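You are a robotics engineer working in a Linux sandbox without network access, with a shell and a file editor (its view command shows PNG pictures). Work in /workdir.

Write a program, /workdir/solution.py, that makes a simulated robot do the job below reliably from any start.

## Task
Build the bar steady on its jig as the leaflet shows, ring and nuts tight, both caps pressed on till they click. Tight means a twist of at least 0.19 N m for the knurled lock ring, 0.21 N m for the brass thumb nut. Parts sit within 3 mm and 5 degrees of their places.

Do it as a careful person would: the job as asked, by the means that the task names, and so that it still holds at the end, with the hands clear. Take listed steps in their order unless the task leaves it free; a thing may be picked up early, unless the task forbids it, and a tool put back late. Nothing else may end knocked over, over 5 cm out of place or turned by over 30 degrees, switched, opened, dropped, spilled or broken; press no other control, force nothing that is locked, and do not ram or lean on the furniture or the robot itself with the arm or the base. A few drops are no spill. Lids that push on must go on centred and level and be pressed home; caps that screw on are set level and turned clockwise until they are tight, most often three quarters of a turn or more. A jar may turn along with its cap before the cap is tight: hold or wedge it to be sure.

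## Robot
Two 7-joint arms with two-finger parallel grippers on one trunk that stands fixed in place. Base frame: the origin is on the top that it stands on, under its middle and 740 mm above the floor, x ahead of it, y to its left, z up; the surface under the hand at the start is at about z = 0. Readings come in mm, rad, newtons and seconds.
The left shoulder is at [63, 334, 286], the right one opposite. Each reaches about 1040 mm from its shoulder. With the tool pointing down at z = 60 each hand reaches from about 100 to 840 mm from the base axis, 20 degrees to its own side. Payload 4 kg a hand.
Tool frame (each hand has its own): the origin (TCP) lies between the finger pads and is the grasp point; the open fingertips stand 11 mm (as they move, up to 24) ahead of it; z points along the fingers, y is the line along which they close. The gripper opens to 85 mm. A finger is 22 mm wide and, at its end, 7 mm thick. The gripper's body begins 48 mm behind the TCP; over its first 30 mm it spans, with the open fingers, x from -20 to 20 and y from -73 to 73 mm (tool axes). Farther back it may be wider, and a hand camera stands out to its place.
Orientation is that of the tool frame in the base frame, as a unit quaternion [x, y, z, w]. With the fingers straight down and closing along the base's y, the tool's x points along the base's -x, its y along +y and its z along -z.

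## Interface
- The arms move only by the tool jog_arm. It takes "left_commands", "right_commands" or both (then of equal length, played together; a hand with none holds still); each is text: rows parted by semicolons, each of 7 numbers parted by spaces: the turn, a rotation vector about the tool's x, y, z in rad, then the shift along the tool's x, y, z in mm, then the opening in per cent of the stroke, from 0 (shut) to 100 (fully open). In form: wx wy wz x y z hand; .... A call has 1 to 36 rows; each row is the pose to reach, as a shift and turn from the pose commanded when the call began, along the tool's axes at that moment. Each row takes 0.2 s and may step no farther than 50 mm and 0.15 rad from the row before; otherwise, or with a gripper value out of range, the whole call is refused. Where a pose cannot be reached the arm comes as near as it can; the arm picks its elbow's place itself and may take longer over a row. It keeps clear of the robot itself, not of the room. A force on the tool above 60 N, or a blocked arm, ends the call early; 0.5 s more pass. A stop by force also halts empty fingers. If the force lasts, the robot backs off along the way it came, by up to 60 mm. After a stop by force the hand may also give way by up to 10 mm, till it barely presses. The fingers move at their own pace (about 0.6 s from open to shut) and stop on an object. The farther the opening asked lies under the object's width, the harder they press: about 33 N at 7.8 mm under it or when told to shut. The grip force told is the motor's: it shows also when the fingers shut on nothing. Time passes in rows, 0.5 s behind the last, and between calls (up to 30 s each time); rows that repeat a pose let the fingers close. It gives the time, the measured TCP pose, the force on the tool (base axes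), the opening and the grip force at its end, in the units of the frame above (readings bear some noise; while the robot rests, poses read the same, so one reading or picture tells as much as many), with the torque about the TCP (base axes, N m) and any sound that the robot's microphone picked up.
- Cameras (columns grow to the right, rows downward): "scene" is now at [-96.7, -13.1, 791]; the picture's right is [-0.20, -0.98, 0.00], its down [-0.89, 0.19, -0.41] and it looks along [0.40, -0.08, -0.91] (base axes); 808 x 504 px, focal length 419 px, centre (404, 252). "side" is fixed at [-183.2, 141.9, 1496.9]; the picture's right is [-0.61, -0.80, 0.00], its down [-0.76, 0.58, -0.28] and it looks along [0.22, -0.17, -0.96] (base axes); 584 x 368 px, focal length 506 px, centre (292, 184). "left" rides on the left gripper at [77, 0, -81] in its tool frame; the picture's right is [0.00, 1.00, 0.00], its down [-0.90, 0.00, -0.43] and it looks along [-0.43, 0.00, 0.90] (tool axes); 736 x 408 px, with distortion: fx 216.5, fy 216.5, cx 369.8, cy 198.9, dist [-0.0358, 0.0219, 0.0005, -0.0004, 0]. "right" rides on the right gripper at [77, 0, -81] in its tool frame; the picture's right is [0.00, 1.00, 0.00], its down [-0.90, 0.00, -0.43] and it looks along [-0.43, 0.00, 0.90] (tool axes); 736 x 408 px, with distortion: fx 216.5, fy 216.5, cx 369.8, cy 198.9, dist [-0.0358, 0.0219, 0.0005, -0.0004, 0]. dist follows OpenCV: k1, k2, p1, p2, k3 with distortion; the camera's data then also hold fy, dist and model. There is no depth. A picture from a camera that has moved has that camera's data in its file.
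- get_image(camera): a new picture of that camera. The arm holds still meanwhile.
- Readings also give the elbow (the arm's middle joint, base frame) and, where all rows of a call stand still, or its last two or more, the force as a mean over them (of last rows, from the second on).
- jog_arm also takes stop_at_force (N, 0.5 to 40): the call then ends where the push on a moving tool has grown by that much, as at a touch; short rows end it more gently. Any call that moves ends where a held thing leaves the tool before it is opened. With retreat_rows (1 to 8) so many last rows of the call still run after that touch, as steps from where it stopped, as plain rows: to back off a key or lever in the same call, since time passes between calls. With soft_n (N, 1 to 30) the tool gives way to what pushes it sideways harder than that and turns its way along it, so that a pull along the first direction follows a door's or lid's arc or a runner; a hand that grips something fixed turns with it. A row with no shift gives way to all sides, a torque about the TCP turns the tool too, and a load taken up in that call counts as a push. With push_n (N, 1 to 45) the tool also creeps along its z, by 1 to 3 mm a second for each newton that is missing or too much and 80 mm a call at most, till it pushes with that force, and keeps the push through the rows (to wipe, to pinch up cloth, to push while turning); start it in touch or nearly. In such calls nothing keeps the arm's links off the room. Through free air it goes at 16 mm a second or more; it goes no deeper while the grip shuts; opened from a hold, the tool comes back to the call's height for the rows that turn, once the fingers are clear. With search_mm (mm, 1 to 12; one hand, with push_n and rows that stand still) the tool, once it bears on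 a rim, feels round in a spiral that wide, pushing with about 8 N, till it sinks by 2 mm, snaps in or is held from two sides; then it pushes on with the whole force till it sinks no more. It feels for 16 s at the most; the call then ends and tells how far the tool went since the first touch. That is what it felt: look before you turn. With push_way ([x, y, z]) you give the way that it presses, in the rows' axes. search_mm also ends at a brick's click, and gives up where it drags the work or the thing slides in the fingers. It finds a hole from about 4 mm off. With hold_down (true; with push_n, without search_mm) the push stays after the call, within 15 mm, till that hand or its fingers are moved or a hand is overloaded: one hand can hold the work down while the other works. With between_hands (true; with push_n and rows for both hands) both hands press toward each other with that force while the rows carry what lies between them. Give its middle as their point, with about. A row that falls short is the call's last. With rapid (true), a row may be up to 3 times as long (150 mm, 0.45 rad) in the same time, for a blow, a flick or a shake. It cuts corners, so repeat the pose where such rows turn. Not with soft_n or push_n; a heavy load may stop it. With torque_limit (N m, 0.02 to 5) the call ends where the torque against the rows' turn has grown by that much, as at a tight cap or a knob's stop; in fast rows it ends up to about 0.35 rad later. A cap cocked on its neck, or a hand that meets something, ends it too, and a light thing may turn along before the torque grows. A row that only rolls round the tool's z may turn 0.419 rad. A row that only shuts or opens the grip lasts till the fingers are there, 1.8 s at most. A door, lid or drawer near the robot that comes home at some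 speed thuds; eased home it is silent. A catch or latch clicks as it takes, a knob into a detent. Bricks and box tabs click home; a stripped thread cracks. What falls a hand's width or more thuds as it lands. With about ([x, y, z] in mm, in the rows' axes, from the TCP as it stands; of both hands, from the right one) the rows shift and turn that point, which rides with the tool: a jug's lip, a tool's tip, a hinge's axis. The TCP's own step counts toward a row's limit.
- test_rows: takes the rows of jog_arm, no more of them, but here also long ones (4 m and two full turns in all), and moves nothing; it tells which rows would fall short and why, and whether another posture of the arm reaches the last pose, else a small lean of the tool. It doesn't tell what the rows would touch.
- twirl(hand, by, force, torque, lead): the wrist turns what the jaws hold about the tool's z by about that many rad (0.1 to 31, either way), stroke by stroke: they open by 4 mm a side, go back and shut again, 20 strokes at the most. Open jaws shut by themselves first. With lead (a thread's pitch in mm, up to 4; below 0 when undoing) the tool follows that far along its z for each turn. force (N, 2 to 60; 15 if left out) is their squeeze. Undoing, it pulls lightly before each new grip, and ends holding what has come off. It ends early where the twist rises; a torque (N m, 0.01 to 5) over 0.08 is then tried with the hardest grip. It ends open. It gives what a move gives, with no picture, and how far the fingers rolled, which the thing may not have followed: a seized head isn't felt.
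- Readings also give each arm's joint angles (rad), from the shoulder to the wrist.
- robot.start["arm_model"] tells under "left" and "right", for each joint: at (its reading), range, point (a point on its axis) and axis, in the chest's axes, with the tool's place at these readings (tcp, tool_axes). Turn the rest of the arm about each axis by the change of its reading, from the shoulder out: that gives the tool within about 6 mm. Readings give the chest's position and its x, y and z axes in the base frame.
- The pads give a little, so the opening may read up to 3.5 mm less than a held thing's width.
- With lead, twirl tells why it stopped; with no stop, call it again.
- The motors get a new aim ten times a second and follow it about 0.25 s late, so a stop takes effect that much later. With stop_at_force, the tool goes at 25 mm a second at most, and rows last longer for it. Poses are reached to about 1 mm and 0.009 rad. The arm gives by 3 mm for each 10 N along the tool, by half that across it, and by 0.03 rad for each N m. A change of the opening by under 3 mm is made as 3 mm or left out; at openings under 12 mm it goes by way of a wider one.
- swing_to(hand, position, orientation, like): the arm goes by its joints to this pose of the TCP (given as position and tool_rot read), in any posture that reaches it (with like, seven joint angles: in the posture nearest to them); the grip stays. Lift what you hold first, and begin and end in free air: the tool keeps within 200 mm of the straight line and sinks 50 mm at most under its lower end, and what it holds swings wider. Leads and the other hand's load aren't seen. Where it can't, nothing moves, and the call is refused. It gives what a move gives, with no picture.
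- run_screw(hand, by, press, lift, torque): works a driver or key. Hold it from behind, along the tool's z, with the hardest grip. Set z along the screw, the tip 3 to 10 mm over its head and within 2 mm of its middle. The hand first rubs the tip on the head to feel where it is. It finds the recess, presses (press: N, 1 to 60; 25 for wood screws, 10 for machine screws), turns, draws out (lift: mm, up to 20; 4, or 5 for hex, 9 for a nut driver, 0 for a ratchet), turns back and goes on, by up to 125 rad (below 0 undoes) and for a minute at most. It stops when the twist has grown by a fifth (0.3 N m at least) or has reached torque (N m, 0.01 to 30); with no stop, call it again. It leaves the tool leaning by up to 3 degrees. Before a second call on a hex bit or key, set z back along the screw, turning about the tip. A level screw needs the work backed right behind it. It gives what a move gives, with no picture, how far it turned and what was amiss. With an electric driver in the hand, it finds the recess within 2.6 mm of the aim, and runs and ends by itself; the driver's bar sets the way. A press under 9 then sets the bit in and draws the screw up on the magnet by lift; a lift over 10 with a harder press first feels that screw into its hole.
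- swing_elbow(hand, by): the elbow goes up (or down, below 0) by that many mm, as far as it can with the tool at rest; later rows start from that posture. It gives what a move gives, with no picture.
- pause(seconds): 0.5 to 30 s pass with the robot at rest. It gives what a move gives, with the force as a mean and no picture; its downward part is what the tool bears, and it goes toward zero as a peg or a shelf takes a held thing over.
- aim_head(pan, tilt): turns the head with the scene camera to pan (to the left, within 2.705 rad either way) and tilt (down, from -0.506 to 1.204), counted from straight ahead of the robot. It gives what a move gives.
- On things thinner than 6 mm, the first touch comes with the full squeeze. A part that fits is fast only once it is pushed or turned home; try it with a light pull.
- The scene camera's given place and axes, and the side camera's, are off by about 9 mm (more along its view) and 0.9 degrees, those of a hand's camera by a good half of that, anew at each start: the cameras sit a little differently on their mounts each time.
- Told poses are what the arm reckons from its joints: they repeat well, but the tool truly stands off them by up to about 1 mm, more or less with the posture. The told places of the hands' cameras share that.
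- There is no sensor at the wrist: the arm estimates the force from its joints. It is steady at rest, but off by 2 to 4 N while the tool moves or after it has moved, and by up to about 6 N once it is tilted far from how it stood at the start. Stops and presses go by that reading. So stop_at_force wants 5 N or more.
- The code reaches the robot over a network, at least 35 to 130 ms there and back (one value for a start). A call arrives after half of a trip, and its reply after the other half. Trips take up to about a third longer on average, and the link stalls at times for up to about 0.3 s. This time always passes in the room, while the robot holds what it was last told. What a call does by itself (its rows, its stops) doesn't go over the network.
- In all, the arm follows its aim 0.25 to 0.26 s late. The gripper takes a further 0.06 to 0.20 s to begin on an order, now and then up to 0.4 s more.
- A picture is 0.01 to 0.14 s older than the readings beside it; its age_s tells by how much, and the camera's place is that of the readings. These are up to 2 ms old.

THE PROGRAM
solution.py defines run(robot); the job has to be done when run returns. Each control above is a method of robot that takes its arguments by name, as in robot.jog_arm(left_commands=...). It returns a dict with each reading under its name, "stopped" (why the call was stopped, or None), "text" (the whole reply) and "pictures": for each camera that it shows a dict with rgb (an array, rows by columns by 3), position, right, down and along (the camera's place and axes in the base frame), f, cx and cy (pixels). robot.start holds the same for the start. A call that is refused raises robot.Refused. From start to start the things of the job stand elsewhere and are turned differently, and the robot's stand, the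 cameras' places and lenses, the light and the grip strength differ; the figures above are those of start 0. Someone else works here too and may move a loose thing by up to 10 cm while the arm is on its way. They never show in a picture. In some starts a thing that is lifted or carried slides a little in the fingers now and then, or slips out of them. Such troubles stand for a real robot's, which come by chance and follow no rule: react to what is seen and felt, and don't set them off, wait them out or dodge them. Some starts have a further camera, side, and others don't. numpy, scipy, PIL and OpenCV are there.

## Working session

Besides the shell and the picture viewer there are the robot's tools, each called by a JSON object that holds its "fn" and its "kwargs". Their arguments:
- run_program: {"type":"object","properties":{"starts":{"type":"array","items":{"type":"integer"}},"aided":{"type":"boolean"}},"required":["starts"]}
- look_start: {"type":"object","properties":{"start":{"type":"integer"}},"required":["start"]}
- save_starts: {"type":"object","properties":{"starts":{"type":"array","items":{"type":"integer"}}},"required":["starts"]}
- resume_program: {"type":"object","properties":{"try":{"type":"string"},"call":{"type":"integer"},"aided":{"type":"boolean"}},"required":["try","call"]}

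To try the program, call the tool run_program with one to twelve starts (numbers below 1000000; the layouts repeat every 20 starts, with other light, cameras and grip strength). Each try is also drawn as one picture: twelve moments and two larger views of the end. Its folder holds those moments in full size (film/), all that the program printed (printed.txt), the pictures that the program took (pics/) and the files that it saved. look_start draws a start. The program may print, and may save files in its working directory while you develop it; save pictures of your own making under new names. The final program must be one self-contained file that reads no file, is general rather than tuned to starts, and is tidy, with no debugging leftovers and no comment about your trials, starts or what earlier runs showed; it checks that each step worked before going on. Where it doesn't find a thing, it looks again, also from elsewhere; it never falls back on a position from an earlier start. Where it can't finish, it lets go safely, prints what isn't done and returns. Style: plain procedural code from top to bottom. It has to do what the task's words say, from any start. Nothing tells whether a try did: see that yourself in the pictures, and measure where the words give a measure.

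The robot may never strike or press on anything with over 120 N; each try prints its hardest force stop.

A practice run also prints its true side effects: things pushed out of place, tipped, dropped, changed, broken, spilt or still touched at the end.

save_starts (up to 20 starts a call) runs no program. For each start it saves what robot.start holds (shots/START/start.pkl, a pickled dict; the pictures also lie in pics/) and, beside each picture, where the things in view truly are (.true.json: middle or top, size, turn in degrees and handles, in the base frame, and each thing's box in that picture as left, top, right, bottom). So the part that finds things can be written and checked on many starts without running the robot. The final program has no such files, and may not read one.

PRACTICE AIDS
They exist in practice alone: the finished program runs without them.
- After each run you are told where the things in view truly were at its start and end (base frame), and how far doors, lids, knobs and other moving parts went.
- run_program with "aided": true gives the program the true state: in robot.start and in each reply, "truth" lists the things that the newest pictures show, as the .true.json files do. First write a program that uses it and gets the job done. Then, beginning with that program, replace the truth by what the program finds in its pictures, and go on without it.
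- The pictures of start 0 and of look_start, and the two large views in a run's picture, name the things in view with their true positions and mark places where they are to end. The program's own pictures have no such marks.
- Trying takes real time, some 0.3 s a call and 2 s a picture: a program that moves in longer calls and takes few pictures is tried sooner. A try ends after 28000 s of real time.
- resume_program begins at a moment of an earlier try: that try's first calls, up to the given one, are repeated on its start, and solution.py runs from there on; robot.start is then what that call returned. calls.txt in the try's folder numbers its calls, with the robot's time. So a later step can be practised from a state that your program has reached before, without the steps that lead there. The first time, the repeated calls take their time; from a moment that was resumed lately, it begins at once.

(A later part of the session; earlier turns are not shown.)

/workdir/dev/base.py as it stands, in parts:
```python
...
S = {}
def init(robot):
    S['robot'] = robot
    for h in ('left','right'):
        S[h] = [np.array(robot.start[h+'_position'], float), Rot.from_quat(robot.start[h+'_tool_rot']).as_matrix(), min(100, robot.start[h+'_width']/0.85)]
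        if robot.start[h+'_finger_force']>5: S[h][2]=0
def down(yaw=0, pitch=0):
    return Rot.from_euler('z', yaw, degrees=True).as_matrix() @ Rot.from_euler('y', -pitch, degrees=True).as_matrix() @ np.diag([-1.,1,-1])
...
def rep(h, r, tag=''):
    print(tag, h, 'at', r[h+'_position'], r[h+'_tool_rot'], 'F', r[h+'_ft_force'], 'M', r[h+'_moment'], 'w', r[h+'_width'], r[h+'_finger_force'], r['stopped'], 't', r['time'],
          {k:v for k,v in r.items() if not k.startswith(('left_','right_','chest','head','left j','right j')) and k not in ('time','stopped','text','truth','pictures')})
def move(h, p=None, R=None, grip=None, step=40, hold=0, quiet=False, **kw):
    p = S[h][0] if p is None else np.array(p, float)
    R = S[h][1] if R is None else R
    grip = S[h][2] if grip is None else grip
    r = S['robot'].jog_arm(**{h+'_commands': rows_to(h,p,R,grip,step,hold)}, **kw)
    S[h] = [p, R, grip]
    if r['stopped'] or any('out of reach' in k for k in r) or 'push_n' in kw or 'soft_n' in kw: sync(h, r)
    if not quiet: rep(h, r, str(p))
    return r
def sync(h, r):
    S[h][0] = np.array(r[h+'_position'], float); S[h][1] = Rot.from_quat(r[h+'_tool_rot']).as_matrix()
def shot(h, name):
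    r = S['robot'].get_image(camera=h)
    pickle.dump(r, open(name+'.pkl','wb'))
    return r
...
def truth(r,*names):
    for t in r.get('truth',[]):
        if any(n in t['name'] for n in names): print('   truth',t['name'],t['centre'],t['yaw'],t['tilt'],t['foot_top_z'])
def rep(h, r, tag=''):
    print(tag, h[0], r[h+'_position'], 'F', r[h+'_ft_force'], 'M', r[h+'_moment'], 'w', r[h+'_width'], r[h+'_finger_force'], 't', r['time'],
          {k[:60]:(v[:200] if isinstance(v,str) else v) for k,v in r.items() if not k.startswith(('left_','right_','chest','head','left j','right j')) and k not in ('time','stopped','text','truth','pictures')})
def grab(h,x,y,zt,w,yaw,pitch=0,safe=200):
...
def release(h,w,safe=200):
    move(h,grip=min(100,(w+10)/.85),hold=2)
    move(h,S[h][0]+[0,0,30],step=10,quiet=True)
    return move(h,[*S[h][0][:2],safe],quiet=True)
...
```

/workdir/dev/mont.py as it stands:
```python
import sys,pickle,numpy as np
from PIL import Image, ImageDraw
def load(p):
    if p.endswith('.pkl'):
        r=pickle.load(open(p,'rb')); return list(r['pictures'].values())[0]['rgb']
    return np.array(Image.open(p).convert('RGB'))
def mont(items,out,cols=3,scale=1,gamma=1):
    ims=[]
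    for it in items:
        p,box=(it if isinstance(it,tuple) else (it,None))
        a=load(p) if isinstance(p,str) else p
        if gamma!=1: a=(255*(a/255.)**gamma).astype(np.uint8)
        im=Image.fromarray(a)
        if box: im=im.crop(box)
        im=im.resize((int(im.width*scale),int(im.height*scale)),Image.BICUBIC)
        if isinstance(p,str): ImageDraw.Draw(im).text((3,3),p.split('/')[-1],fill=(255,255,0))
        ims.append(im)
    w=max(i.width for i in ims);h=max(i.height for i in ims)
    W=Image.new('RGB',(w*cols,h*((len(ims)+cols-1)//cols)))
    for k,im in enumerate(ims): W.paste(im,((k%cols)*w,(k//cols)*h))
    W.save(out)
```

```bash
cd /workdir
python3 - <<'E'
s=open('/workdir/dev/base.py').read()
s=s.replace("""or 'soft_n' in kw: sync(h, r)""","""or 'soft_n' in kw: sync(h, r)
    else:
        Rm=Rot.from_quat(r[h+'_tool_rot']).as_matrix()
        S[h][0]=p+0.6*(np.array(r[h+'_position'])-p); S[h][1]=Rot.from_rotvec(0.6*Rot.from_matrix(Rm@R.T).as_rotvec()).as_matrix()@R""")
s+="""
def place(h,xy,z0,z1,zg,R=None,f=6):
    R=S[h][1] if R is None else R
    move(h,[*xy,z0+zg+25],R,quiet=True)
    move(h,[*xy,z0+zg+5],R,hold=1)
    return move(h,[*xy,z1+zg],R,step=3,stop_at_force=f)
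"""
open('/workdir/dev/base.py','w').write(s)
E
cat > dev/e6.py <<'E'
def run(robot):
    init(robot)
    J=np.array([311.6,-104.5])
    z=grab('left',307.5,93,6,47,150)
    r=place('left',J,82,57,z,down(150))
    r=shot('left','sp_2'); truth(r,'spacer')
    r=release('left',47); r=shot('left','sp_done'); truth(r,'spacer','bearing')
    move('left',[400,300,280],down(60),quiet=True)
    move('left',[330,560,300],down(60),quiet=True)
    move('right',[400,-300,280],down(180),quiet=True)
    move('right',[200,85,250],down(270))
    z=grab('right',29,85,6,47,270)
    move('right',[200,85,200],down(270))
    move('right',[*J,200],down(180))
    r=place('right',J,82,57,z,down(180))
    r=release('right',47); r=shot('right','b2_done'); truth(r,'spacer','bearing')
    move('right',[400,-300,280],down(90),quiet=True)
    move('right',[350,-560,300],down(90),quiet=True)
    move('left',[400,200,250],down(120),quiet=True)
    move('left',[200,-147,200],down(180),quiet=True)
    z=grab('left',125,-147,3,56,180)
    r=place('left',J,82,60,z,down(180))
    r=shot('left','ring_on'); truth(r,'lock','sleeve')
    for k in range(3):
        r=robot.twirl(hand='left',by=6.3,force=15,torque=0.3,lead=1.5); print(r['text']); sync('left',r); S['left'][2]=r['left_width']/.85
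        r=shot('left','ring_t%d'%k); truth(r,'lock','sleeve','housing')
E
cat dev/base.py dev/e6.py > solution.py
```

```text
(no output)
```

{"fn": "resume_program", "kwargs": {"try": "006_start0", "call": 59, "aided": true}}

```text
start 0: the program ran to its end; ended at 305 s after 53 calls; force stops 0; side effects: none; picture: runs/007_start0/film.png
truly, at the start (base frame, mm): bronze sleeve middle [120.0, 193.0, 35.0], turned 140.0 degrees; blue steady housing middle [389.0, 260.0, 25.0], turned 105.0 degrees; ball bearing middle [118.0, 29.0, 6.0], turned -149.0 degrees; ball bearing middle [29.0, 85.0, 6.0], turned -5.0 degrees; black spacer ring middle [308.0, 93.0, 6.0], turned 25.0 degrees; short link middle [238.0, -361.0, 19.0], turned 14.0 degrees; short link middle [251.0, -416.0, 19.0], turned 14.0 degrees; short link middle [265.0, -471.0, 19.0], turned 14.0 degrees; knurled lock ring middle [125.0, -147.0, 9.0], turned 95.0 degrees; brass thumb nut middle [308.0, -290.0, 8.0], turned -162.0 degrees; brass thumb nut middle [162.0, -251.0, 8.0], turned -123.0 degrees; brass thumb nut middle [466.0, -473.0, 8.0], turned 2.0 degrees; yellow dust cap middle [524.0, -431.0, 10.0], turned 34.0 degrees; red grease cap middle [454.0, -34.0, 8.0], turned -36.0 degrees; leaflet middle [589.0, -91.0, 133.0], turned -88.0 degrees; rusty tack plate middle [450.0, -980.0, 225.0], turned 0.0 degrees
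truly, at the end (base frame, mm): bronze sleeve middle [312.0, -105.0, 47.0], turned 143.0 degrees; blue steady housing middle [325.0, -105.0, 37.0], turned -89.0 degrees; ball bearing middle [312.0, -105.0, 26.0], turned -165.0 degrees; ball bearing middle [312.0, -105.0, 50.0], turned -95.0 degrees; black spacer ring middle [312.0, -105.0, 38.0], turned 22.0 degrees; short link middle [238.0, -361.0, 19.0], turned 14.0 degrees; short link middle [251.0, -416.0, 19.0], turned 14.0 degrees; short link middle [265.0, -471.0, 19.0], turned 14.0 degrees; knurled lock ring middle [312.0, -105.0, 66.0], turned 97.0 degrees; brass thumb nut middle [308.0, -290.0, 8.0], turned -162.0 degrees; brass thumb nut middle [162.0, -251.0, 8.0], turned -123.0 degrees; brass thumb nut middle [466.0, -473.0, 8.0], turned 2.0 degrees; yellow dust cap middle [524.0, -431.0, 10.0], turned 34.0 degrees; red grease cap middle [454.0, -34.0, 8.0], turned -36.0 degrees; leaflet middle [589.0, -91.0, 133.0], turned -88.0 degrees; wooden link rest middle [251.0, -416.0, 8.0], turned 14.0 degrees
 axes: [[1.0, 0.0, 0.0], [0.0, 1.0, 0.0], [0.0, 0.0, 1.0]]
head pan, tilt: [-0.204, 1.152]
fingers rolled: 6.301
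strokes: 3
   truth bronze sleeve [312.0, -105.0, 47.0] 143.0 0 [12.0, 82.0]
   truth blue steady housing [325.0, -105.0, 37.0] -90.0 0 [12.0, 62.0]
   truth knurled lock ring [312.0, -105.0, 69.0] 95.0 0 [60.0, 78.0]
time: 265.8
left_position: [312.8, -103.9, 84.4]
left_tool_rot: [0.017, 1.0, -0.002, 0.001]
left_ft_force: [0.3, 1.2, -2.5]
left_mean force: [0.32, 1.32, -2.13]
left_moment: [-0.27, -0.08, 0.0]
left_width: 70.5
left_finger_force: 0.0
left_joint angles: [0.579, 0.866, -0.805, 1.6, 0.716, 0.988, 1.56]
left_elbow: [330.1, 162.9, 562.1]
right_position: [351.6, -560.1, 299.7]
right_tool_rot: [0.709, -0.705, 0.001, 0.001]
right_ft_force: [-1.1, -1.0, 0.5]
right_mean force: [-1.15, -1.08, 0.47]
right_moment: [-0.09, -0.05, -0.19]
right_width: 57.2
right_finger_force: 0.1
right_joint angles: [-0.227, 0.173, 0.532, 1.712, -0.091, 1.279, -0.789]
right_elbow: [133.0, -353.1, 699.9]
chest position: [-0.1, 0.1, 285.9]
chest axes: [[1.0, 0.0, 0.0], [0.0, 1.0, 0.0], [0.0, 0.0, 1.0]]
head pan, tilt: [-0.204, 1.152]
fingers rolled: 6.301
strokes: 3
   truth bronze sleeve [312.0, -105.0, 47.0] 143.0 0 [12.0, 82.0]
   truth blue steady housing [325.0, -105.0, 37.0] -90.0 0 [12.0, 62.0]
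   truth knurled lock ring [312.0, -104.0, 67.0] 94.0 0 [58.0, 76.0]
time: 305.1
left_position: [311.7, -105.0, 85.2]
left_tool_rot: [-0.503, 0.864, -0.003, 0.001]
left_ft_force: [0.6, 1.4, -1.0]
left_mean force: [0.59, 1.31, -1.12]
left_moment: [-0.32, -0.01, 0.0]
left_width: 69.9
left_finger_force: 0.1
left_joint angles: [0.744, 0.763, -0.497, 1.609, 0.447, 0.878, 0.675]
left_elbow: [277.0, 139.1, 591.9]
right_position: [351.6, -560.1, 299.7]
right_tool_rot: [0.709, -0.705, 0.001, 0.001]
right_ft_force: [-1.3, -1.1, 0.4]
right_mean force: [-1.31, -1.13, 0.38]
right_moment: [-0.09, -0.06, -0.16]
right_width: 57.2
right_finger_force: 0.1
right_joint angles: [-0.227, 0.173, 0.532, 1.712, -0.091, 1.279, -0.789]
right_elbow: [133.0, -353.1, 699.9]
chest position: [-0.1, 0.1, 285.9]
chest axes: [[1.0, 0.0, 0.0], [0.0, 1.0, 0.0], [0.0, 0.0, 1.0]]
head pan, tilt: [-0.204, 1.152]
fingers rolled: 5.655
strokes: 4
stopped: the twist at the wrist rose to the torque asked for
   truth bronze sleeve [312.0, -105.0, 47.0] 143.0 0 [12.0, 82.0]
   truth blue steady housing [325.0, -105.0, 37.0] -89.0 0 [12.0, 62.0]
   truth knurled lock ring [312.0, -105.0, 66.0] 97.0 0 [57.0, 75.0]
```

```bash
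cd /workdir; cat $(ls -d runs/* | tail -1)/printed.txt | grep -vE "^(right_|chest|head|left_elbow|left_tool)" | cut -c1-300
```

```text
[307.02  93.18  27.2 ] l [306.7, 93.4, 27.2] F [1.0, 1.5, -1.7] M [-0.21, 0.04, 0.08] w 46.8 32.1 t 138.1 {}
[307.5  93.  200. ] l [307.8, 93.2, 200.3] F [0.6, 1.5, -1.5] M [-0.3, -0.02, 0.0] w 46.8 32.8 t 140.9 {}
[ 311.6  -104.5   114.49] l [311.9, -104.6, 114.4] F [-0.5, -0.5, -0.9] M [-0.05, -0.19, 0.03] w 46.8 32.8 t 143.6 {}
[ 311.6  -104.5    84.49] l [311.6, -104.5, 84.7] F [0.9, 1.7, -1.4] M [-0.13, -0.05, 0.05] w 46.8 32.8 t 146.2 {}
   truth black spacer ring [312.0, -105.0, 64.0] 25.0 0 [57.0, 70.0]
[ 311.6  -104.5    84.62] l [311.5, -104.7, 84.4] F [0.5, 0.9, -1.0] M [-0.16, -0.03, 0.06] w 57.7 0.1 t 147.7 {}
   truth ball bearing [312.0, -105.0, 26.0] -165.0 0 [20.0, 32.0]
   truth ball bearing [29.0, 85.0, 6.0] -5.0 0 [0.0, 12.0]
   truth black spacer ring [313.0, -105.0, 38.0] 22.0 0 [32.0, 44.0]
[200.  85. 250.] r [199.5, 84.5, 249.0] F [-1.0, -0.6, -0.6] M [0.12, -0.31, -0.12] w 34.8 0.1 t 162.2 {}
[28.46 85.18 27.56] r [28.6, 85.2, 27.5] F [-1.0, -1.3, 1.1] M [-0.1, -0.13, 0.0] w 46.8 33.1 t 169.0 {}
[ 29.  85. 200.] r [29.2, 83.9, 200.0] F [-0.9, -0.2, -0.1] M [-0.18, -0.22, -0.13] w 46.8 32.8 t 172.3 {}
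[200.  85. 200.] r [199.2, 85.1, 199.7] F [-1.5, -1.0, -0.1] M [0.04, -0.27, 0.07] w 46.8 33.5 t 174.7 {}
[ 311.6 -104.5  200. ] r [311.6, -104.0, 198.4] F [-2.7, -0.1, -0.8] M [-0.09, -0.2, 0.06] w 46.8 32.9 t 177.7 {}
[ 311.6  -104.5   114.49] r [311.0, -104.8, 114.1] F [-0.6, -0.2, -0.4] M [-0.15, -0.03, -0.05] w 46.8 32.7 t 179.6 {}
[ 311.6  -104.5    84.49] r [312.2, -104.7, 84.7] F [-0.8, -0.8, 1.2] M [-0.07, -0.06, 0.07] w 46.8 33.4 t 182.3 {}
[ 311.96 -104.62   84.62] r [312.1, -104.7, 84.7] F [-0.9, -0.7, 2.0] M [-0.12, -0.09, 0.11] w 57.2 0.0 t 183.9 {}
   truth ball bearing [312.0, -105.0, 26.0] -165.0 0 [20.0, 32.0]
   truth ball bearing [312.0, -105.0, 50.0] -95.0 0 [44.0, 56.0]
   truth black spacer ring [312.0, -105.0, 38.0] 22.0 0 [32.0, 44.0]
[ 125.18 -146.88   22.55] l [125.9, -146.9, 23.2] F [1.0, 0.0, 0.7] M [-0.19, 0.01, 0.05] w 55.6 32.9 t 203.7 {}
[ 125. -147.  200.] l [124.3, -146.0, 199.9] F [1.2, 0.5, -3.2] M [-0.16, 0.1, 0.02] w 55.6 32.8 t 206.3 {}
[ 311.6  -104.5   109.78] l [311.4, -104.9, 110.3] F [-0.6, 0.3, -3.2] M [-0.19, -0.14, -0.01] w 55.6 32.7 t 209.0 {}
[ 311.6  -104.5    82.78] l [312.3, -104.9, 84.3] F [-0.5, -0.1, -1.2] M [-0.15, -0.13, 0.0] w 55.6 32.4 t 211.6 {}
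   truth bronze sleeve [312.0, -105.0, 47.0] 143.0 0 [12.0, 82.0]
   truth knurled lock ring [312.0, -105.0, 70.0] 96.0 0 [61.0, 79.0]
time: 234.0
left_position: [313.1, -104.1, 84.1]
left_ft_force: [0.0, -0.3, -0.3]
left_mean force: [0.23, -0.3, -0.44]
left_moment: [-0.02, -0.2, 0.06]
left_width: 70.5
left_finger_force: 0.0
left_joint angles: [0.527, 0.922, -0.929, 1.597, 0.826, 1.054, 1.463]
fingers rolled: 6.301
strokes: 3
   truth bronze sleeve [312.0, -105.0, 47.0] 143.0 0 [12.0, 82.0]
   truth blue steady housing [325.0, -105.0, 37.0] -90.0 0 [12.0, 62.0]
   truth knurled lock ring [312.0, -105.0, 69.0] 95.0 0 [60.0, 78.0]
time: 265.8
left_position: [312.8, -103.9, 84.4]
left_ft_force: [0.3, 1.2, -2.5]
left_mean force: [0.32, 1.32, -2.13]
left_moment: [-0.27, -0.08, 0.0]
left_width: 70.5
left_finger_force: 0.0
left_joint angles: [0.579, 0.866, -0.805, 1.6, 0.716, 0.988, 1.56]
fingers rolled: 6.301
strokes: 3
   truth bronze sleeve [312.0, -105.0, 47.0] 143.0 0 [12.0, 82.0]
   truth blue steady housing [325.0, -105.0, 37.0] -90.0 0 [12.0, 62.0]
   truth knurled lock ring [312.0, -104.0, 67.0] 94.0 0 [58.0, 76.0]
time: 305.1
left_position: [311.7, -105.0, 85.2]
left_ft_force: [0.6, 1.4, -1.0]
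left_mean force: [0.59, 1.31, -1.12]
left_moment: [-0.32, -0.01, 0.0]
left_width: 69.9
left_finger_force: 0.1
left_joint angles: [0.744, 0.763, -0.497, 1.609, 0.447, 0.878, 0.675]
fingers rolled: 5.655
strokes: 4
stopped: the twist at the wrist rose to the torque asked for
   truth bronze sleeve [312.0, -105.0, 47.0] 143.0 0 [12.0, 82.0]
   truth blue steady housing [325.0, -105.0, 37.0] -89.0 0 [12.0, 62.0]
   truth knurled lock ring [312.0, -105.0, 66.0] 97.0 0 [57.0, 75.0]
```

```bash
cd /workdir
cat >> dev/base.py <<'E'
def tw(h,**kw):
    r=S['robot'].twirl(hand=h,**kw); rep(h,r,'twirl'); print('    ',r['stopped']); sync(h,r); S[h][2]=r[h+'_width']/.853
    return r
def jig(x,y,a=0):
    a=np.radians(a); return np.array([311.7+x*np.cos(a)-y*np.sin(a),-104.6+x*np.sin(a)+y*np.cos(a)])
E
cat > dev/e7.py <<'E'
def run(robot):
    init(robot)
    print(S['left'])
    move('left',S['left'][0]+[0,0,120],quiet=True)
    r=shot('left','ring_top')
    for k,(x,y) in enumerate([(237.6,-360.7),(251.3,-415.9),(265,-471)]):
        move('left',[300,-250,200],down(104),quiet=True)
        move('left',[x,y,200],down(194),quiet=True)
        z=grab('left',x,y,14.5,25,194)-15
        a=120*k; yaw=[90,210,150][k]
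        move('left',[*jig(70,40.5,a),200],down(yaw),quiet=True)
        r=place('left',jig(70,40.5,a),36,20,z,down(yaw))
        r=shot('left','link%d_in'%k); truth(r,'link')
        r=release('left',25); r=shot('left','link%d_done'%k); truth(r,'short link','housing')
    z=grab('left',308,-290,3,28,180)
    move('left',[*jig(70,0,120),200],down(180),quiet=True)
    r=place('left',jig(70,0,120),36,28,z,down(180))
    r=shot('left','nut_on'); truth(r,'nut')
    for k in range(6):
        r=tw('left',by=6.3,force=15,torque=0.3,lead=1.25)
        r=shot('left','nut_t%d'%k); truth(r,'nut')
        if 'twist' in str(S.get('x',''))+str(r['text']): break
E
sed -i "s/        r=tw('left',by=6.3,force=15,torque=0.3,lead=1.25)/        q=tw('left',by=6.3,force=15,torque=0.3,lead=1.25)/; s/if 'twist' in .*/if q['stopped']: break/" dev/e7.py
cat dev/base.py dev/e7.py > solution.py; tail -2 runs/007_start0/calls.txt
```

```text
111 305.1 s twirl
112 305.1 s get_image
```

{"fn": "resume_program", "kwargs": {"try": "007_start0", "call": 112, "aided": true}}

```text
start 0: the program ran to its end; ended at 562 s after 74 calls; force stops 0; side effects: steady nut is still touched; picture: runs/008_start0/film.png
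truly, at the start (base frame, mm): bronze sleeve middle [120.0, 193.0, 35.0], turned 140.0 degrees; blue steady housing middle [389.0, 260.0, 25.0], turned 105.0 degrees; ball bearing middle [118.0, 29.0, 6.0], turned -149.0 degrees; ball bearing middle [29.0, 85.0, 6.0], turned -5.0 degrees; black spacer ring middle [308.0, 93.0, 6.0], turned 25.0 degrees; short link middle [238.0, -361.0, 19.0], turned 14.0 degrees; short link middle [251.0, -416.0, 19.0], turned 14.0 degrees; short link middle [265.0, -471.0, 19.0], turned 14.0 degrees; knurled lock ring middle [125.0, -147.0, 9.0], turned 95.0 degrees; brass thumb nut middle [308.0, -290.0, 8.0], turned -162.0 degrees; brass thumb nut middle [162.0, -251.0, 8.0], turned -123.0 degrees; brass thumb nut middle [466.0, -473.0, 8.0], turned 2.0 degrees; yellow dust cap middle [524.0, -431.0, 10.0], turned 34.0 degrees; red grease cap middle [454.0, -34.0, 8.0], turned -36.0 degrees; leaflet middle [589.0, -91.0, 133.0], turned -88.0 degrees; rusty tack plate middle [450.0, -980.0, 225.0], turned 0.0 degrees
truly, at the end (base frame, mm): bronze sleeve middle [312.0, -105.0, 47.0], turned 143.0 degrees; blue steady housing middle [325.0, -105.0, 37.0], turned -90.0 degrees; ball bearing middle [312.0, -105.0, 26.0], turned -165.0 degrees; ball bearing middle [312.0, -105.0, 50.0], turned -96.0 degrees; black spacer ring middle [313.0, -105.0, 38.0], turned 22.0 degrees; short link middle [383.0, -64.0, 26.0], turned -90.0 degrees; short link middle [251.0, -416.0, 19.0], turned 14.0 degrees; short link middle [265.0, -471.0, 19.0], turned 14.0 degrees; knurled lock ring middle [312.0, -105.0, 66.0], turned 96.0 degrees; brass thumb nut middle [278.0, -44.0, 38.0], turned -85.0 degrees; brass thumb nut middle [162.0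, -251.0, 8.0], turned -123.0 degrees; brass thumb nut middle [466.0, -473.0, 8.0], turned 2.0 degrees; yellow dust cap middle [524.0, -431.0, 10.0], turned 34.0 degrees; red grease cap middle [454.0, -34.0, 8.0], turned -36.0 degrees; leaflet middle [589.0, -91.0, 133.0], turned -88.0 degrees; wooden link rest middle [251.0, -416.0, 8.0], turned 14.0 degrees
.91] l [307.9, -290.1, 27.2] F [0.9, 0.2, 3.8] M [0.0, 0.07, -0.01] w 28.1 33.0 t 393.3 {}
[ 308. -290.  200.] l [307.9, -289.4, 200.0] F [0.5, 1.3, -1.6] M [-0.25, -0.01, -0.01] w 28.1 32.8 t 395.8 {}
[276.7  -43.98  67.76] l [277.0, -43.5, 67.4] F [-0.1, 1.4, -1.2] M [-0.23, -0.15, 0.04] w 28.1 32.8 t 400.1 {}
[276.7  -43.98  54.76] l [276.5, -43.8, 63.4] F [-0.7, 0.9, 0.6] M [-0.2, -0.21, 0.03] w 27.6 33.7 t 401.5 {'stopped in row 4 (left hand)': "the force on the tool changed by as much as was asked; the commanded pose now lies on the row's line, as far along as the tool got"}
   truth brass thumb nut [277.0, -45.0, 44.0] -163.0 0 [36.0, 52.0]
   truth brass thumb nut [162.0, -251.0, 8.0] -123.0 0 [0.0, 16.0]
   truth brass thumb nut [466.0, -473.0, 8.0] 2.0 0 [0.0, 16.0]
twirl l [277.0, -43.8, 63.4] F [0.2, -0.6, 0.0] M [-0.05, -0.09, 0.02] w 41.6 0.1 t 423.6 {'fingers rolled': 6.301, 'strokes': 3}
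     None
   truth brass thumb nut [278.0, -44.0, 43.0] -164.0 0 [35.0, 51.0]
   truth brass thumb nut [162.0, -251.0, 8.0] -123.0 0 [0.0, 16.0]
   truth brass thumb nut [466.0, -473.0, 8.0] 2.0 0 [0.0, 16.0]
twirl l [277.0, -44.0, 63.7] F [-0.2, -0.1, -0.9] M [0.03, -0.15, -0.03] w 41.6 0.0 t 455.9 {'fingers rolled': 6.301, 'strokes': 4}
     None
   truth brass thumb nut [278.0, -44.0, 41.0] -166.0 0 [33.0, 49.0]
   truth brass thumb nut [162.0, -251.0, 8.0] -123.0 0 [0.0, 16.0]
   truth brass thumb nut [466.0, -473.0, 8.0] 2.0 0 [0.0, 16.0]
twirl l [277.0, -43.9, 64.9] F [0.7, -1.4, -0.5] M [0.12, 0.03, 0.08] w 41.6 0.1 t 488.2 {'fingers rolled': 6.301, 'strokes': 4}
     None
   truth brass thumb nut [277.0, -44.0, 40.0] -167.0 0 [32.0, 48.0]
   truth brass thumb nut [162.0, -251.0, 8.0] -123.0 0 [0.0, 16.0]
   truth brass thumb nut [466.0, -473.0, 8.0] 2.0 0 [0.0, 16.0]
twirl l [277.5, -44.0, 66.4] F [0.6, -1.1, -2.5] M [0.05, -0.01, 0.05] w 41.6 0.1 t 520.9 {'fingers rolled': 6.301, 'strokes': 4}
     None
   truth brass thumb nut [277.0, -44.0, 39.0] -170.0 0 [31.0, 47.0]
   truth brass thumb nut [162.0, -251.0, 8.0] -123.0 0 [0.0, 16.0]
   truth brass thumb nut [466.0, -473.0, 8.0] 2.0 0 [0.0, 16.0]
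twirl l [276.4, -44.0, 69.8] F [1.0, 1.0, 0.6] M [-0.21, 0.03, 0.06] w 0.0 17.4 t 561.7 {'fingers rolled': 4.869, 'strokes': 4}
     the grip shut on nothing
   truth brass thumb nut [278.0, -44.0, 38.0] -85.0 0 [30.0, 46.0]
   truth brass thumb nut [162.0, -251.0, 8.0] -123.0 0 [0.0, 16.0]
   truth brass thumb nut [466.0, -473.0, 8.0] 2.0 0 [0.0, 16.0]
```

```bash
cd /workdir; cat $(ls -d runs/* | tail -1)/printed.txt | cut -c1-230
```

```text
[array([ 311.8, -104.9,   85. ]), array([[-0.49, -0.87,  0.01],
       [-0.87,  0.49, -0.01],
       [ 0.  , -0.01, -1.  ]]), 82.23529411764707]
[ 237.48 -360.64   38.01] l [237.4, -360.5, 37.7] F [-0.2, 0.4, -0.2] M [-0.24, -0.19, -0.04] w 25.2 32.2 t 318.6 {}
[ 237.6 -360.7  200. ] l [236.8, -359.0, 177.4] F [2.4, 1.0, -3.2] M [-0.27, 0.17, -0.06] w 25.2 32.4 t 322.0 {'left hand out of reach, approached as far as the arm can': 'row 4 (row 4: joint 4 at its end (1 is at the shoulder); s
[381.7  -64.1   64.47] l [381.6, -63.7, 64.2] F [-0.1, 1.6, -1.5] M [-0.38, -0.11, 0.05] w 25.2 32.9 t 327.8 {}
[381.7  -64.1   43.47] l [382.3, -64.2, 60.0] F [-0.5, 1.3, 0.1] M [-0.16, -0.17, 0.0] w 25.2 32.7 t 329.1 {'stopped in row 4 (left hand)': "the force on the tool changed by as much as was asked; the commanded pose now lies on the
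   truth short link [383.0, -66.0, 41.0] -90.0 1 [36.0, 45.0]
   truth short link [251.0, -416.0, 19.0] 14.0 0 [15.0, 23.0]
   truth short link [265.0, -471.0, 19.0] 14.0 0 [15.0, 23.0]
   truth wooden link rest [251.0, -416.0, 8.0] 14.0 0 [0.0, 15.0]
[382.3 -64.2  60. ] l [382.1, -64.1, 59.4] F [-0.2, 1.0, 1.7] M [-0.24, -0.23, 0.06] w 34.8 0.0 t 330.6 {}
   truth blue steady housing [325.0, -105.0, 37.0] -90.0 0 [12.0, 62.0]
   truth short link [382.0, -64.0, 26.0] -90.0 0 [22.0, 30.0]
   truth short link [251.0, -416.0, 19.0] 14.0 0 [15.0, 23.0]
   truth short link [265.0, -471.0, 19.0] 14.0 0 [15.0, 23.0]
[ 264.1 -361.   151.8] l [265.0, -361.0, 151.6] F [0.1, 1.2, -1.9] M [-0.24, -0.06, -0.16] w 0.0 24.7 t 343.7 {}
[ 251.3 -415.9  200. ] l [260.8, -369.7, 139.6] F [0.2, 2.0, -1.4] M [-0.31, -0.01, 0.03] w 0.0 24.7 t 346.6 {'left hand out of reach, approached as far as the arm can': 'row 1 (row 1: joint 4 at its end (1 is at the shoulder); sh
[241.63 -64.23  64.47] l [241.8, -64.0, 64.3] F [-0.8, -0.1, 0.8] M [-0.05, -0.14, 0.01] w 0.0 24.9 t 352.5 {}
[241.63 -64.23  43.47] l [241.2, -64.0, 43.3] F [1.0, 0.2, 1.7] M [-0.07, 0.1, -0.06] w 0.0 24.8 t 354.5 {}
   truth short link [382.0, -64.0, 26.0] -90.0 0 [22.0, 30.0]
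   truth short link [251.0, -416.0, 19.0] 14.0 0 [15.0, 23.0]
   truth short link [265.0, -471.0, 19.0] 14.0 0 [15.0, 23.0]
   truth wooden link rest [251.0, -416.0, 8.0] 14.0 0 [0.0, 15.0]
[241.37 -64.09  43.37] l [241.6, -64.2, 43.7] F [0.7, 0.6, 0.9] M [-0.12, 0.07, 0.05] w 34.8 0.0 t 356.2 {}
   truth blue steady housing [325.0, -105.0, 37.0] -90.0 0 [12.0, 62.0]
   truth short link [382.0, -64.0, 26.0] -90.0 0 [22.0, 30.0]
   truth short link [251.0, -416.0, 19.0] 14.0 0 [15.0, 23.0]
   truth short link [265.0, -471.0, 19.0] 14.0 0 [15.0, 23.0]
[ 281.2 -345.2  183.2] l [281.2, -345.2, 183.3] F [0.3, 1.3, 1.3] M [-0.31, -0.05, 0.11] w 0.0 24.4 t 371.5 {}
[ 265. -471.  200.] l [279.5, -351.5, 176.4] F [1.2, 3.1, -0.7] M [-0.5, 0.01, 0.0] w 0.0 24.2 t 373.9 {'left hand out of reach, approached as far as the arm can': 'row 1 (row 1: joint 4 at its end (1 is at the shoulder); short by
[ 311.77 -185.47   64.47] l [312.3, -185.2, 64.5] F [0.5, 1.1, -1.7] M [-0.25, -0.09, 0.01] w 0.0 24.6 t 378.4 {}
[ 311.77 -185.47   43.47] l [311.3, -185.8, 43.4] F [-0.3, -0.4, -0.1] M [-0.01, -0.17, 0.06] w 0.0 24.4 t 380.6 {}
   truth short link [382.0, -64.0, 26.0] -90.0 0 [22.0, 30.0]
   truth short link [251.0, -416.0, 19.0] 14.0 0 [15.0, 23.0]
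   truth short link [265.0, -471.0, 19.0] 14.0 0 [15.0, 23.0]
   truth wooden link rest [251.0, -416.0, 8.0] 14.0 0 [0.0, 15.0]
[ 311.49 -185.67   43.43] l [311.3, -185.8, 43.3] F [-0.4, -0.4, 0.0] M [-0.02, -0.16, 0.05] w 34.8 0.0 t 382.3 {}
   truth blue steady housing [325.0, -105.0, 37.0] -90.0 0 [12.0, 62.0]
   truth short link [382.0, -64.0, 26.0] -90.0 0 [22.0, 30.0]
   truth short link [251.0, -416.0, 19.0] 14.0 0 [15.0, 23.0]
   truth short link [265.0, -471.0, 19.0] 14.0 0 [15.0, 23.0]
[ 308.24 -289.82   26.91] l [307.9, -290.1, 27.2] F [0.9, 0.2, 3.8] M [0.0, 0.07, -0.01] w 28.1 33.0 t 393.3 {}
[ 308. -290.  200.] l [307.9, -289.4, 200.0] F [0.5, 1.3, -1.6] M [-0.25, -0.01, -0.01] w 28.1 32.8 t 395.8 {}
[276.7  -43.98  67.76] l [277.0, -43.5, 67.4] F [-0.1, 1.4, -1.2] M [-0.23, -0.15, 0.04] w 28.1 32.8 t 400.1 {}
[276.7  -43.98  54.76] l [276.5, -43.8, 63.4] F [-0.7, 0.9, 0.6] M [-0.2, -0.21, 0.03] w 27.6 33.7 t 401.5 {'stopped in row 4 (left hand)': "the force on the tool changed by as much as was asked; the commanded pose now lies on the
   truth brass thumb nut [277.0, -45.0, 44.0] -163.0 0 [36.0, 52.0]
   truth brass thumb nut [162.0, -251.0, 8.0] -123.0 0 [0.0, 16.0]
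   truth brass thumb nut [466.0, -473.0, 8.0] 2.0 0 [0.0, 16.0]
twirl l [277.0, -43.8, 63.4] F [0.2, -0.6, 0.0] M [-0.05, -0.09, 0.02] w 41.6 0.1 t 423.6 {'fingers rolled': 6.301, 'strokes': 3}
     None
   truth brass thumb nut [278.0, -44.0, 43.0] -164.0 0 [35.0, 51.0]
   truth brass thumb nut [162.0, -251.0, 8.0] -123.0 0 [0.0, 16.0]
   truth brass thumb nut [466.0, -473.0, 8.0] 2.0 0 [0.0, 16.0]
twirl l [277.0, -44.0, 63.7] F [-0.2, -0.1, -0.9] M [0.03, -0.15, -0.03] w 41.6 0.0 t 455.9 {'fingers rolled': 6.301, 'strokes': 4}
     None
   truth brass thumb nut [278.0, -44.0, 41.0] -166.0 0 [33.0, 49.0]
   truth brass thumb nut [162.0, -251.0, 8.0] -123.0 0 [0.0, 16.0]
   truth brass thumb nut [466.0, -473.0, 8.0] 2.0 0 [0.0, 16.0]
twirl l [277.0, -43.9, 64.9] F [0.7, -1.4, -0.5] M [0.12, 0.03, 0.08] w 41.6 0.1 t 488.2 {'fingers rolled': 6.301, 'strokes': 4}
     None
   truth brass thumb nut [277.0, -44.0, 40.0] -167.0 0 [32.0, 48.0]
   truth brass thumb nut [162.0, -251.0, 8.0] -123.0 0 [0.0, 16.0]
   truth brass thumb nut [466.0, -473.0, 8.0] 2.0 0 [0.0, 16.0]
twirl l [277.5, -44.0, 66.4] F [0.6, -1.1, -2.5] M [0.05, -0.01, 0.05] w 41.6 0.1 t 520.9 {'fingers rolled': 6.301, 'strokes': 4}
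     None
   truth brass thumb nut [277.0, -44.0, 39.0] -170.0 0 [31.0, 47.0]
   truth brass thumb nut [162.0, -251.0, 8.0] -123.0 0 [0.0, 16.0]
   truth brass thumb nut [466.0, -473.0, 8.0] 2.0 0 [0.0, 16.0]
twirl l [276.4, -44.0, 69.8] F [1.0, 1.0, 0.6] M [-0.21, 0.03, 0.06] w 0.0 17.4 t 561.7 {'fingers rolled': 4.869, 'strokes': 4}
     the grip shut on nothing
   truth brass thumb nut [278.0, -44.0, 38.0] -85.0 0 [30.0, 46.0]
   truth brass thumb nut [162.0, -251.0, 8.0] -123.0 0 [0.0, 16.0]
   truth brass thumb nut [466.0, -473.0, 8.0] 2.0 0 [0.0, 16.0]
```

```bash
cd /workdir
ls -lrt --time-style=+%T runs/008_start0/*.pkl | awk '{print $6,$7}'; python3 -c "
import sys; sys.path.insert(0,'dev')
from mont import *
d='runs/008_start0/'
mont([(d+n+'.pkl',(150,40,590,360)) for n in ['ring_top','link0_in','link0_done','nut_on','nut_t2','nut_t4']]+[('runs/006_start0/'+n+'.pkl',(150,40,590,360)) for n in ['sl_hover','h_hover','b_hover']],'tmp/a.png',3,1.15,0.8)
"
```

```text
21:18:05 runs/008_start0/ring_top.pkl
21:18:29 runs/008_start0/link0_in.pkl
21:18:32 runs/008_start0/link0_done.pkl
21:18:47 runs/008_start0/link1_in.pkl
21:18:51 runs/008_start0/link1_done.pkl
21:19:04 runs/008_start0/link2_in.pkl
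21:19:08 runs/008_start0/link2_done.pkl
21:19:21 runs/008_start0/nut_on.pkl
21:19:57 runs/008_start0/nut_t0.pkl
21:20:51 runs/008_start0/nut_t1.pkl
21:21:37 runs/008_start0/nut_t2.pkl
21:22:33 runs/008_start0/nut_t3.pkl
21:23:42 runs/008_start0/nut_t4.pkl
```

View /workdir/tmp/a.png

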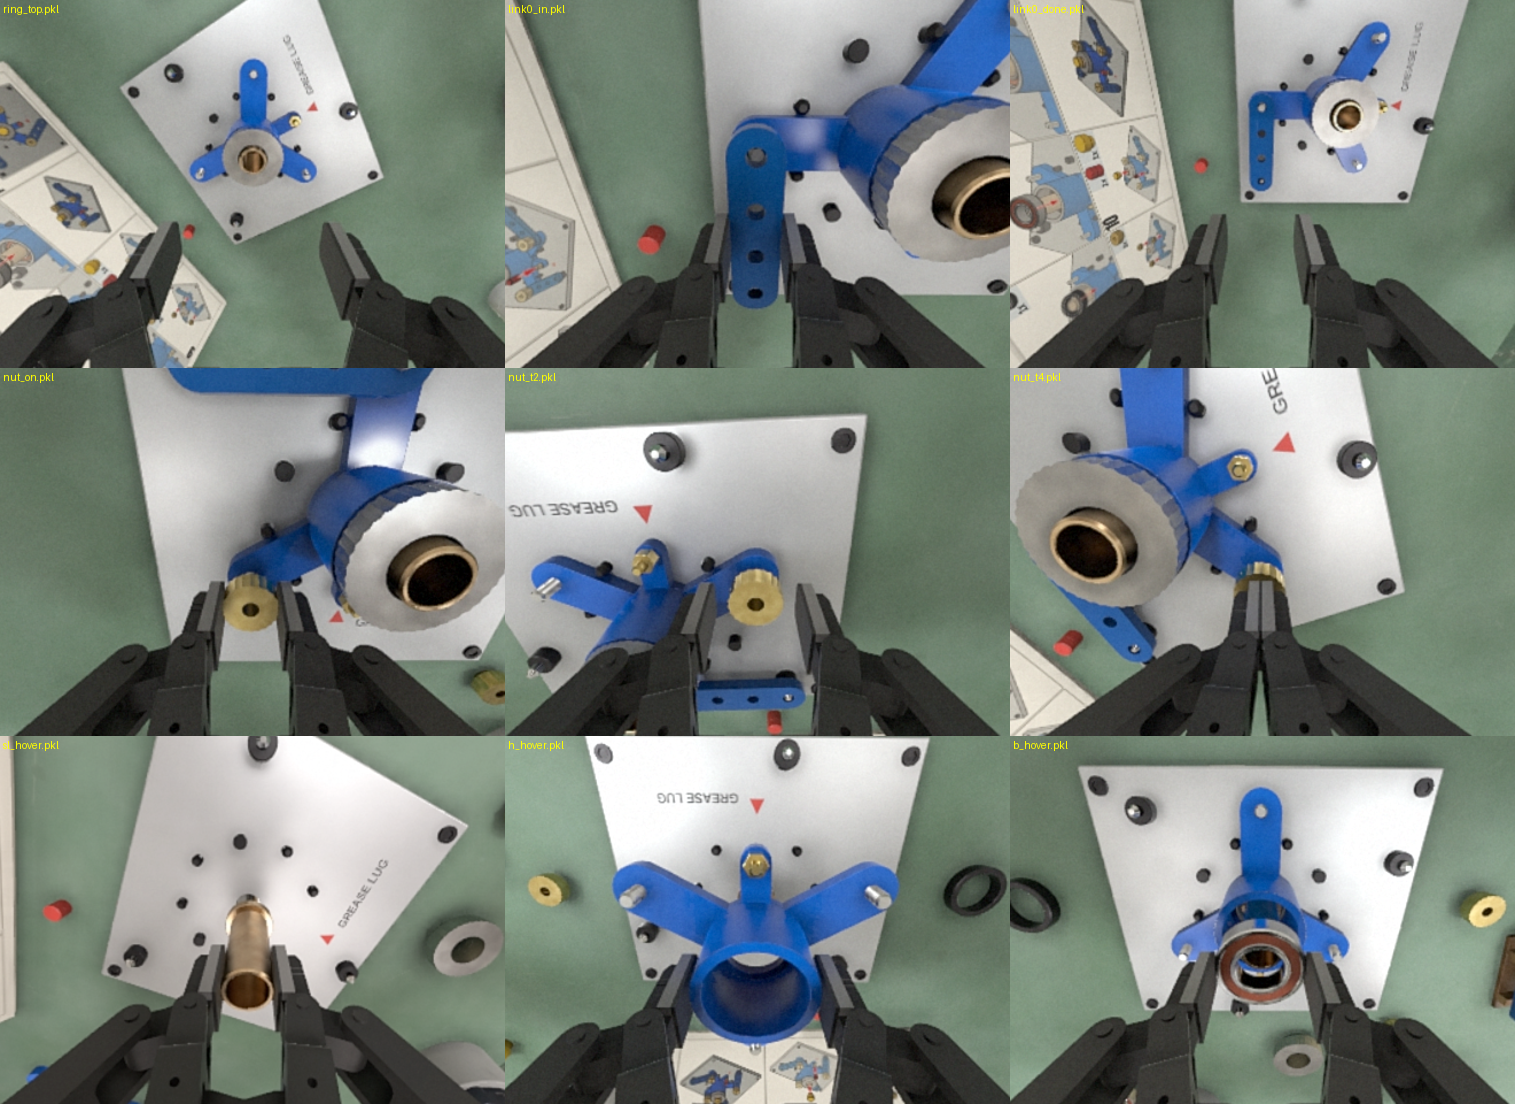

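```bash
cd /workdir; grep -n get_image runs/008_start0/calls.txt | tail -14 | head -4; cat > dev/e8.py <<'E'
def roll(h,a,grip,step=0.41,dz=0,**kw):
    n=int(np.ceil(abs(a)/step))
    rows=';'.join('0 0 %.4f 0 0 %.3f %.2f'%(a*k/n,dz*k/n,grip) for k in range(1,n+1))
    r=S['robot'].jog_arm(**{h+'_commands':rows},**kw)
    p,R,_=S[h]; S[h]=[p+R[:,2]*dz,R@Rot.from_rotvec([0,0,a]).as_matrix(),grip]
    if r['stopped'] or any('out of reach' in k for k in r): sync(h,r)
    rep(h,r,'roll %.2f'%a); print('      ',r[h+'_joint angles'],r[h+'_tool_rot'],'%.0f'%time.time())
    return r
def run(robot):
    init(robot)
    move('left',[308,-290,150],down(180),quiet=True)
    z=grab('left',308,-290,2,28,180,safe=130)
    move('left',[*jig(70,0),130],down(260),quiet=True)
    r=place('left',jig(70,0),36,28,z,down(260))
    z0=S['left'][0][2]
    for k in range(7):
        move('left',grip=(28-3.5)/.853,quiet=True)
        r=roll('left',4.9,(28-3.5)/.853,torque_limit=0.15)
        if r['stopped']: break
        move('left',grip=37/.853,quiet=True)
        roll('left',-4.9,37/.853)
        move('left',[*jig(70,0),z0-(k+1)*4.9/6.283*1.25],quiet=True)
    r=shot('left','nut_t'); truth(r,'nut')
    move('left',grip=37/.853,quiet=True)
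    roll('left',-1,37/.853)
    move('left',grip=0,hold=1)
    for k in range(12):
        r=roll('left',0.04,0)
        if abs(r['left_moment'][2])>0.45: break
    r=shot('left','nut_t'); truth(r,'nut','housing')
    release('left',28)
    r=shot('left','nut_t'); truth(r,'nut','housing')
E
cat dev/base.py dev/e8.py > solution.py
```

```text
112:112 305.1 s get_image
114:114 306.4 s get_image
127:127 329.2 s get_image
131:131 333.2 s get_image
```

{"fn": "resume_program", "kwargs": {"try": "008_start0", "call": 131, "aided": true}}

```text
start 0: the program ran to its end; ended at 395 s after 44 calls; force stops 0; side effects: none; picture: runs/009_start0/film.png
truly, at the start (base frame, mm): bronze sleeve middle [120.0, 193.0, 35.0], turned 140.0 degrees; blue steady housing middle [389.0, 260.0, 25.0], turned 105.0 degrees; ball bearing middle [118.0, 29.0, 6.0], turned -149.0 degrees; ball bearing middle [29.0, 85.0, 6.0], turned -5.0 degrees; black spacer ring middle [308.0, 93.0, 6.0], turned 25.0 degrees; short link middle [238.0, -361.0, 19.0], turned 14.0 degrees; short link middle [251.0, -416.0, 19.0], turned 14.0 degrees; short link middle [265.0, -471.0, 19.0], turned 14.0 degrees; knurled lock ring middle [125.0, -147.0, 9.0], turned 95.0 degrees; brass thumb nut middle [308.0, -290.0, 8.0], turned -162.0 degrees; brass thumb nut middle [162.0, -251.0, 8.0], turned -123.0 degrees; brass thumb nut middle [466.0, -473.0, 8.0], turned 2.0 degrees; yellow dust cap middle [524.0, -431.0, 10.0], turned 34.0 degrees; red grease cap middle [454.0, -34.0, 8.0], turned -36.0 degrees; leaflet middle [589.0, -91.0, 133.0], turned -88.0 degrees; rusty tack plate middle [450.0, -980.0, 225.0], turned 0.0 degrees
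truly, at the end (base frame, mm): bronze sleeve middle [312.0, -105.0, 47.0], turned 143.0 degrees; blue steady housing middle [325.0, -105.0, 37.0], turned -90.0 degrees; short link middle [382.0, -64.0, 26.0], turned -91.0 degrees; short link middle [251.0, -416.0, 19.0], turned 14.0 degrees; short link middle [265.0, -471.0, 19.0], turned 14.0 degrees; knurled lock ring middle [312.0, -105.0, 66.0], turned 97.0 degrees; brass thumb nut middle [382.0, -105.0, 42.0], turned 7.0 degrees; brass thumb nut middle [162.0, -251.0, 8.0], turned -123.0 degrees; brass thumb nut middle [466.0, -473.0, 8.0], turned 2.0 degrees; yellow dust cap middle [524.0, -431.0, 10.0], turned 34.0 degrees; red grease cap middle [454.0, -34.0, 8.0], turned -36.0 degrees; leaflet middle [589.0, -91.0, 133.0], turned -88.0 degrees; wooden link rest middle [251.0, -416.0, 8.0], turned 14.0 degrees; rusty tack plate middle [450.0, -980.0, 225.0], turned 0.0 degrees
084, 1.3, -1.574] [0.764, 0.645, 0.004, -0.003] 1798147690
roll 0.04 l [380.5, -104.6, 58.8] F [-0.3, -0.4, 1.6] M [0.04, -0.1, 0.04] w 27.6 32.7 t 384.1 {}
       [1.532, 1.131, 1.229, 1.504, -1.079, 1.293, -1.536] [0.778, 0.629, 0.004, -0.004] 1798147692
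roll 0.04 l [380.5, -104.6, 58.8] F [-1.4, 0.9, -0.4] M [-0.18, -0.08, 0.0] w 27.6 32.8 t 384.9 {}
       [1.531, 1.126, 1.222, 1.504, -1.073, 1.288, -1.501] [0.79, 0.614, 0.004, -0.004] 1798147695
roll 0.04 l [380.4, -104.6, 58.8] F [-0.6, 1.9, -0.1] M [-0.25, -0.16, 0.03] w 27.6 32.7 t 385.7 {}
       [1.529, 1.122, 1.215, 1.504, -1.068, 1.283, -1.463] [0.802, 0.597, 0.004, -0.004] 1798147696
roll 0.04 l [380.4, -104.6, 58.7] F [0.0, 0.8, 0.2] M [-0.16, -0.09, -0.02] w 27.6 32.6 t 386.5 {}
       [1.527, 1.117, 1.208, 1.504, -1.063, 1.276, -1.426] [0.813, 0.582, 0.003, -0.003] 1798147699
roll 0.04 l [380.3, -104.6, 58.7] F [-1.8, 1.3, 0.5] M [-0.27, -0.25, -0.08] w 27.6 33.1 t 387.2 {}
       [1.524, 1.114, 1.199, 1.506, -1.056, 1.271, -1.389] [0.825, 0.566, 0.003, -0.003] 1798147701
roll 0.04 l [380.3, -104.6, 58.7] F [-0.4, 1.5, -0.6] M [-0.35, 0.02, 0.01] w 27.6 33.0 t 388.0 {}
       [1.522, 1.108, 1.192, 1.506, -1.051, 1.265, -1.353] [0.836, 0.549, 0.003, -0.003] 1798147703
roll 0.04 l [380.2, -104.5, 58.7] F [-0.9, 1.0, -0.5] M [-0.09, -0.19, 0.04] w 27.6 32.5 t 388.8 {}
       [1.524, 1.112, 1.199, 1.506, -1.056, 1.269, -1.302] [0.849, 0.529, 0.003, -0.003] 1798147705
roll 0.04 l [380.2, -104.5, 58.7] F [1.9, 0.7, -0.9] M [-0.19, 0.19, 0.05] w 27.6 32.9 t 389.6 {}
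       [1.522, 1.108, 1.19, 1.508, -1.051, 1.264, -1.271] [0.858, 0.514, 0.002, -0.003] 1798147707
roll 0.04 l [380.1, -104.5, 58.7] F [1.0, 2.1, -0.2] M [-0.26, 0.06, -0.05] w 27.6 32.6 t 390.4 {}
       [1.52, 1.103, 1.183, 1.508, -1.044, 1.258, -1.234] [0.868, 0.497, 0.002, -0.003] 1798147709
   truth blue steady housing [325.0, -105.0, 37.0] -90.0 0 [12.0, 62.0]
   truth brass thumb nut [382.0, -105.0, 42.0] 7.0 0 [34.0, 50.0]
   truth brass thumb nut [162.0, -251.0, 8.0] -123.0 0 [0.0, 16.0]
   truth brass thumb nut [466.0, -473.0, 8.0] 2.0 0 [0.0, 16.0]
[ 380.94 -104.33   58.64] l [380.1, -104.4, 58.7] F [1.5, 2.0, -0.1] M [-0.22, 0.06, -0.06] w 37.7 0.0 t 392.0 {}
   truth blue steady housing [325.0, -105.0, 37.0] -90.0 0 [12.0, 62.0]
   truth brass thumb nut [382.0, -105.0, 42.0] 7.0 0 [34.0, 50.0]
   truth brass thumb nut [162.0, -251.0, 8.0] -123.0 0 [0.0, 16.0]
   truth brass thumb nut [466.0, -473.0, 8.0] 2.0 0 [0.0, 16.0]
```

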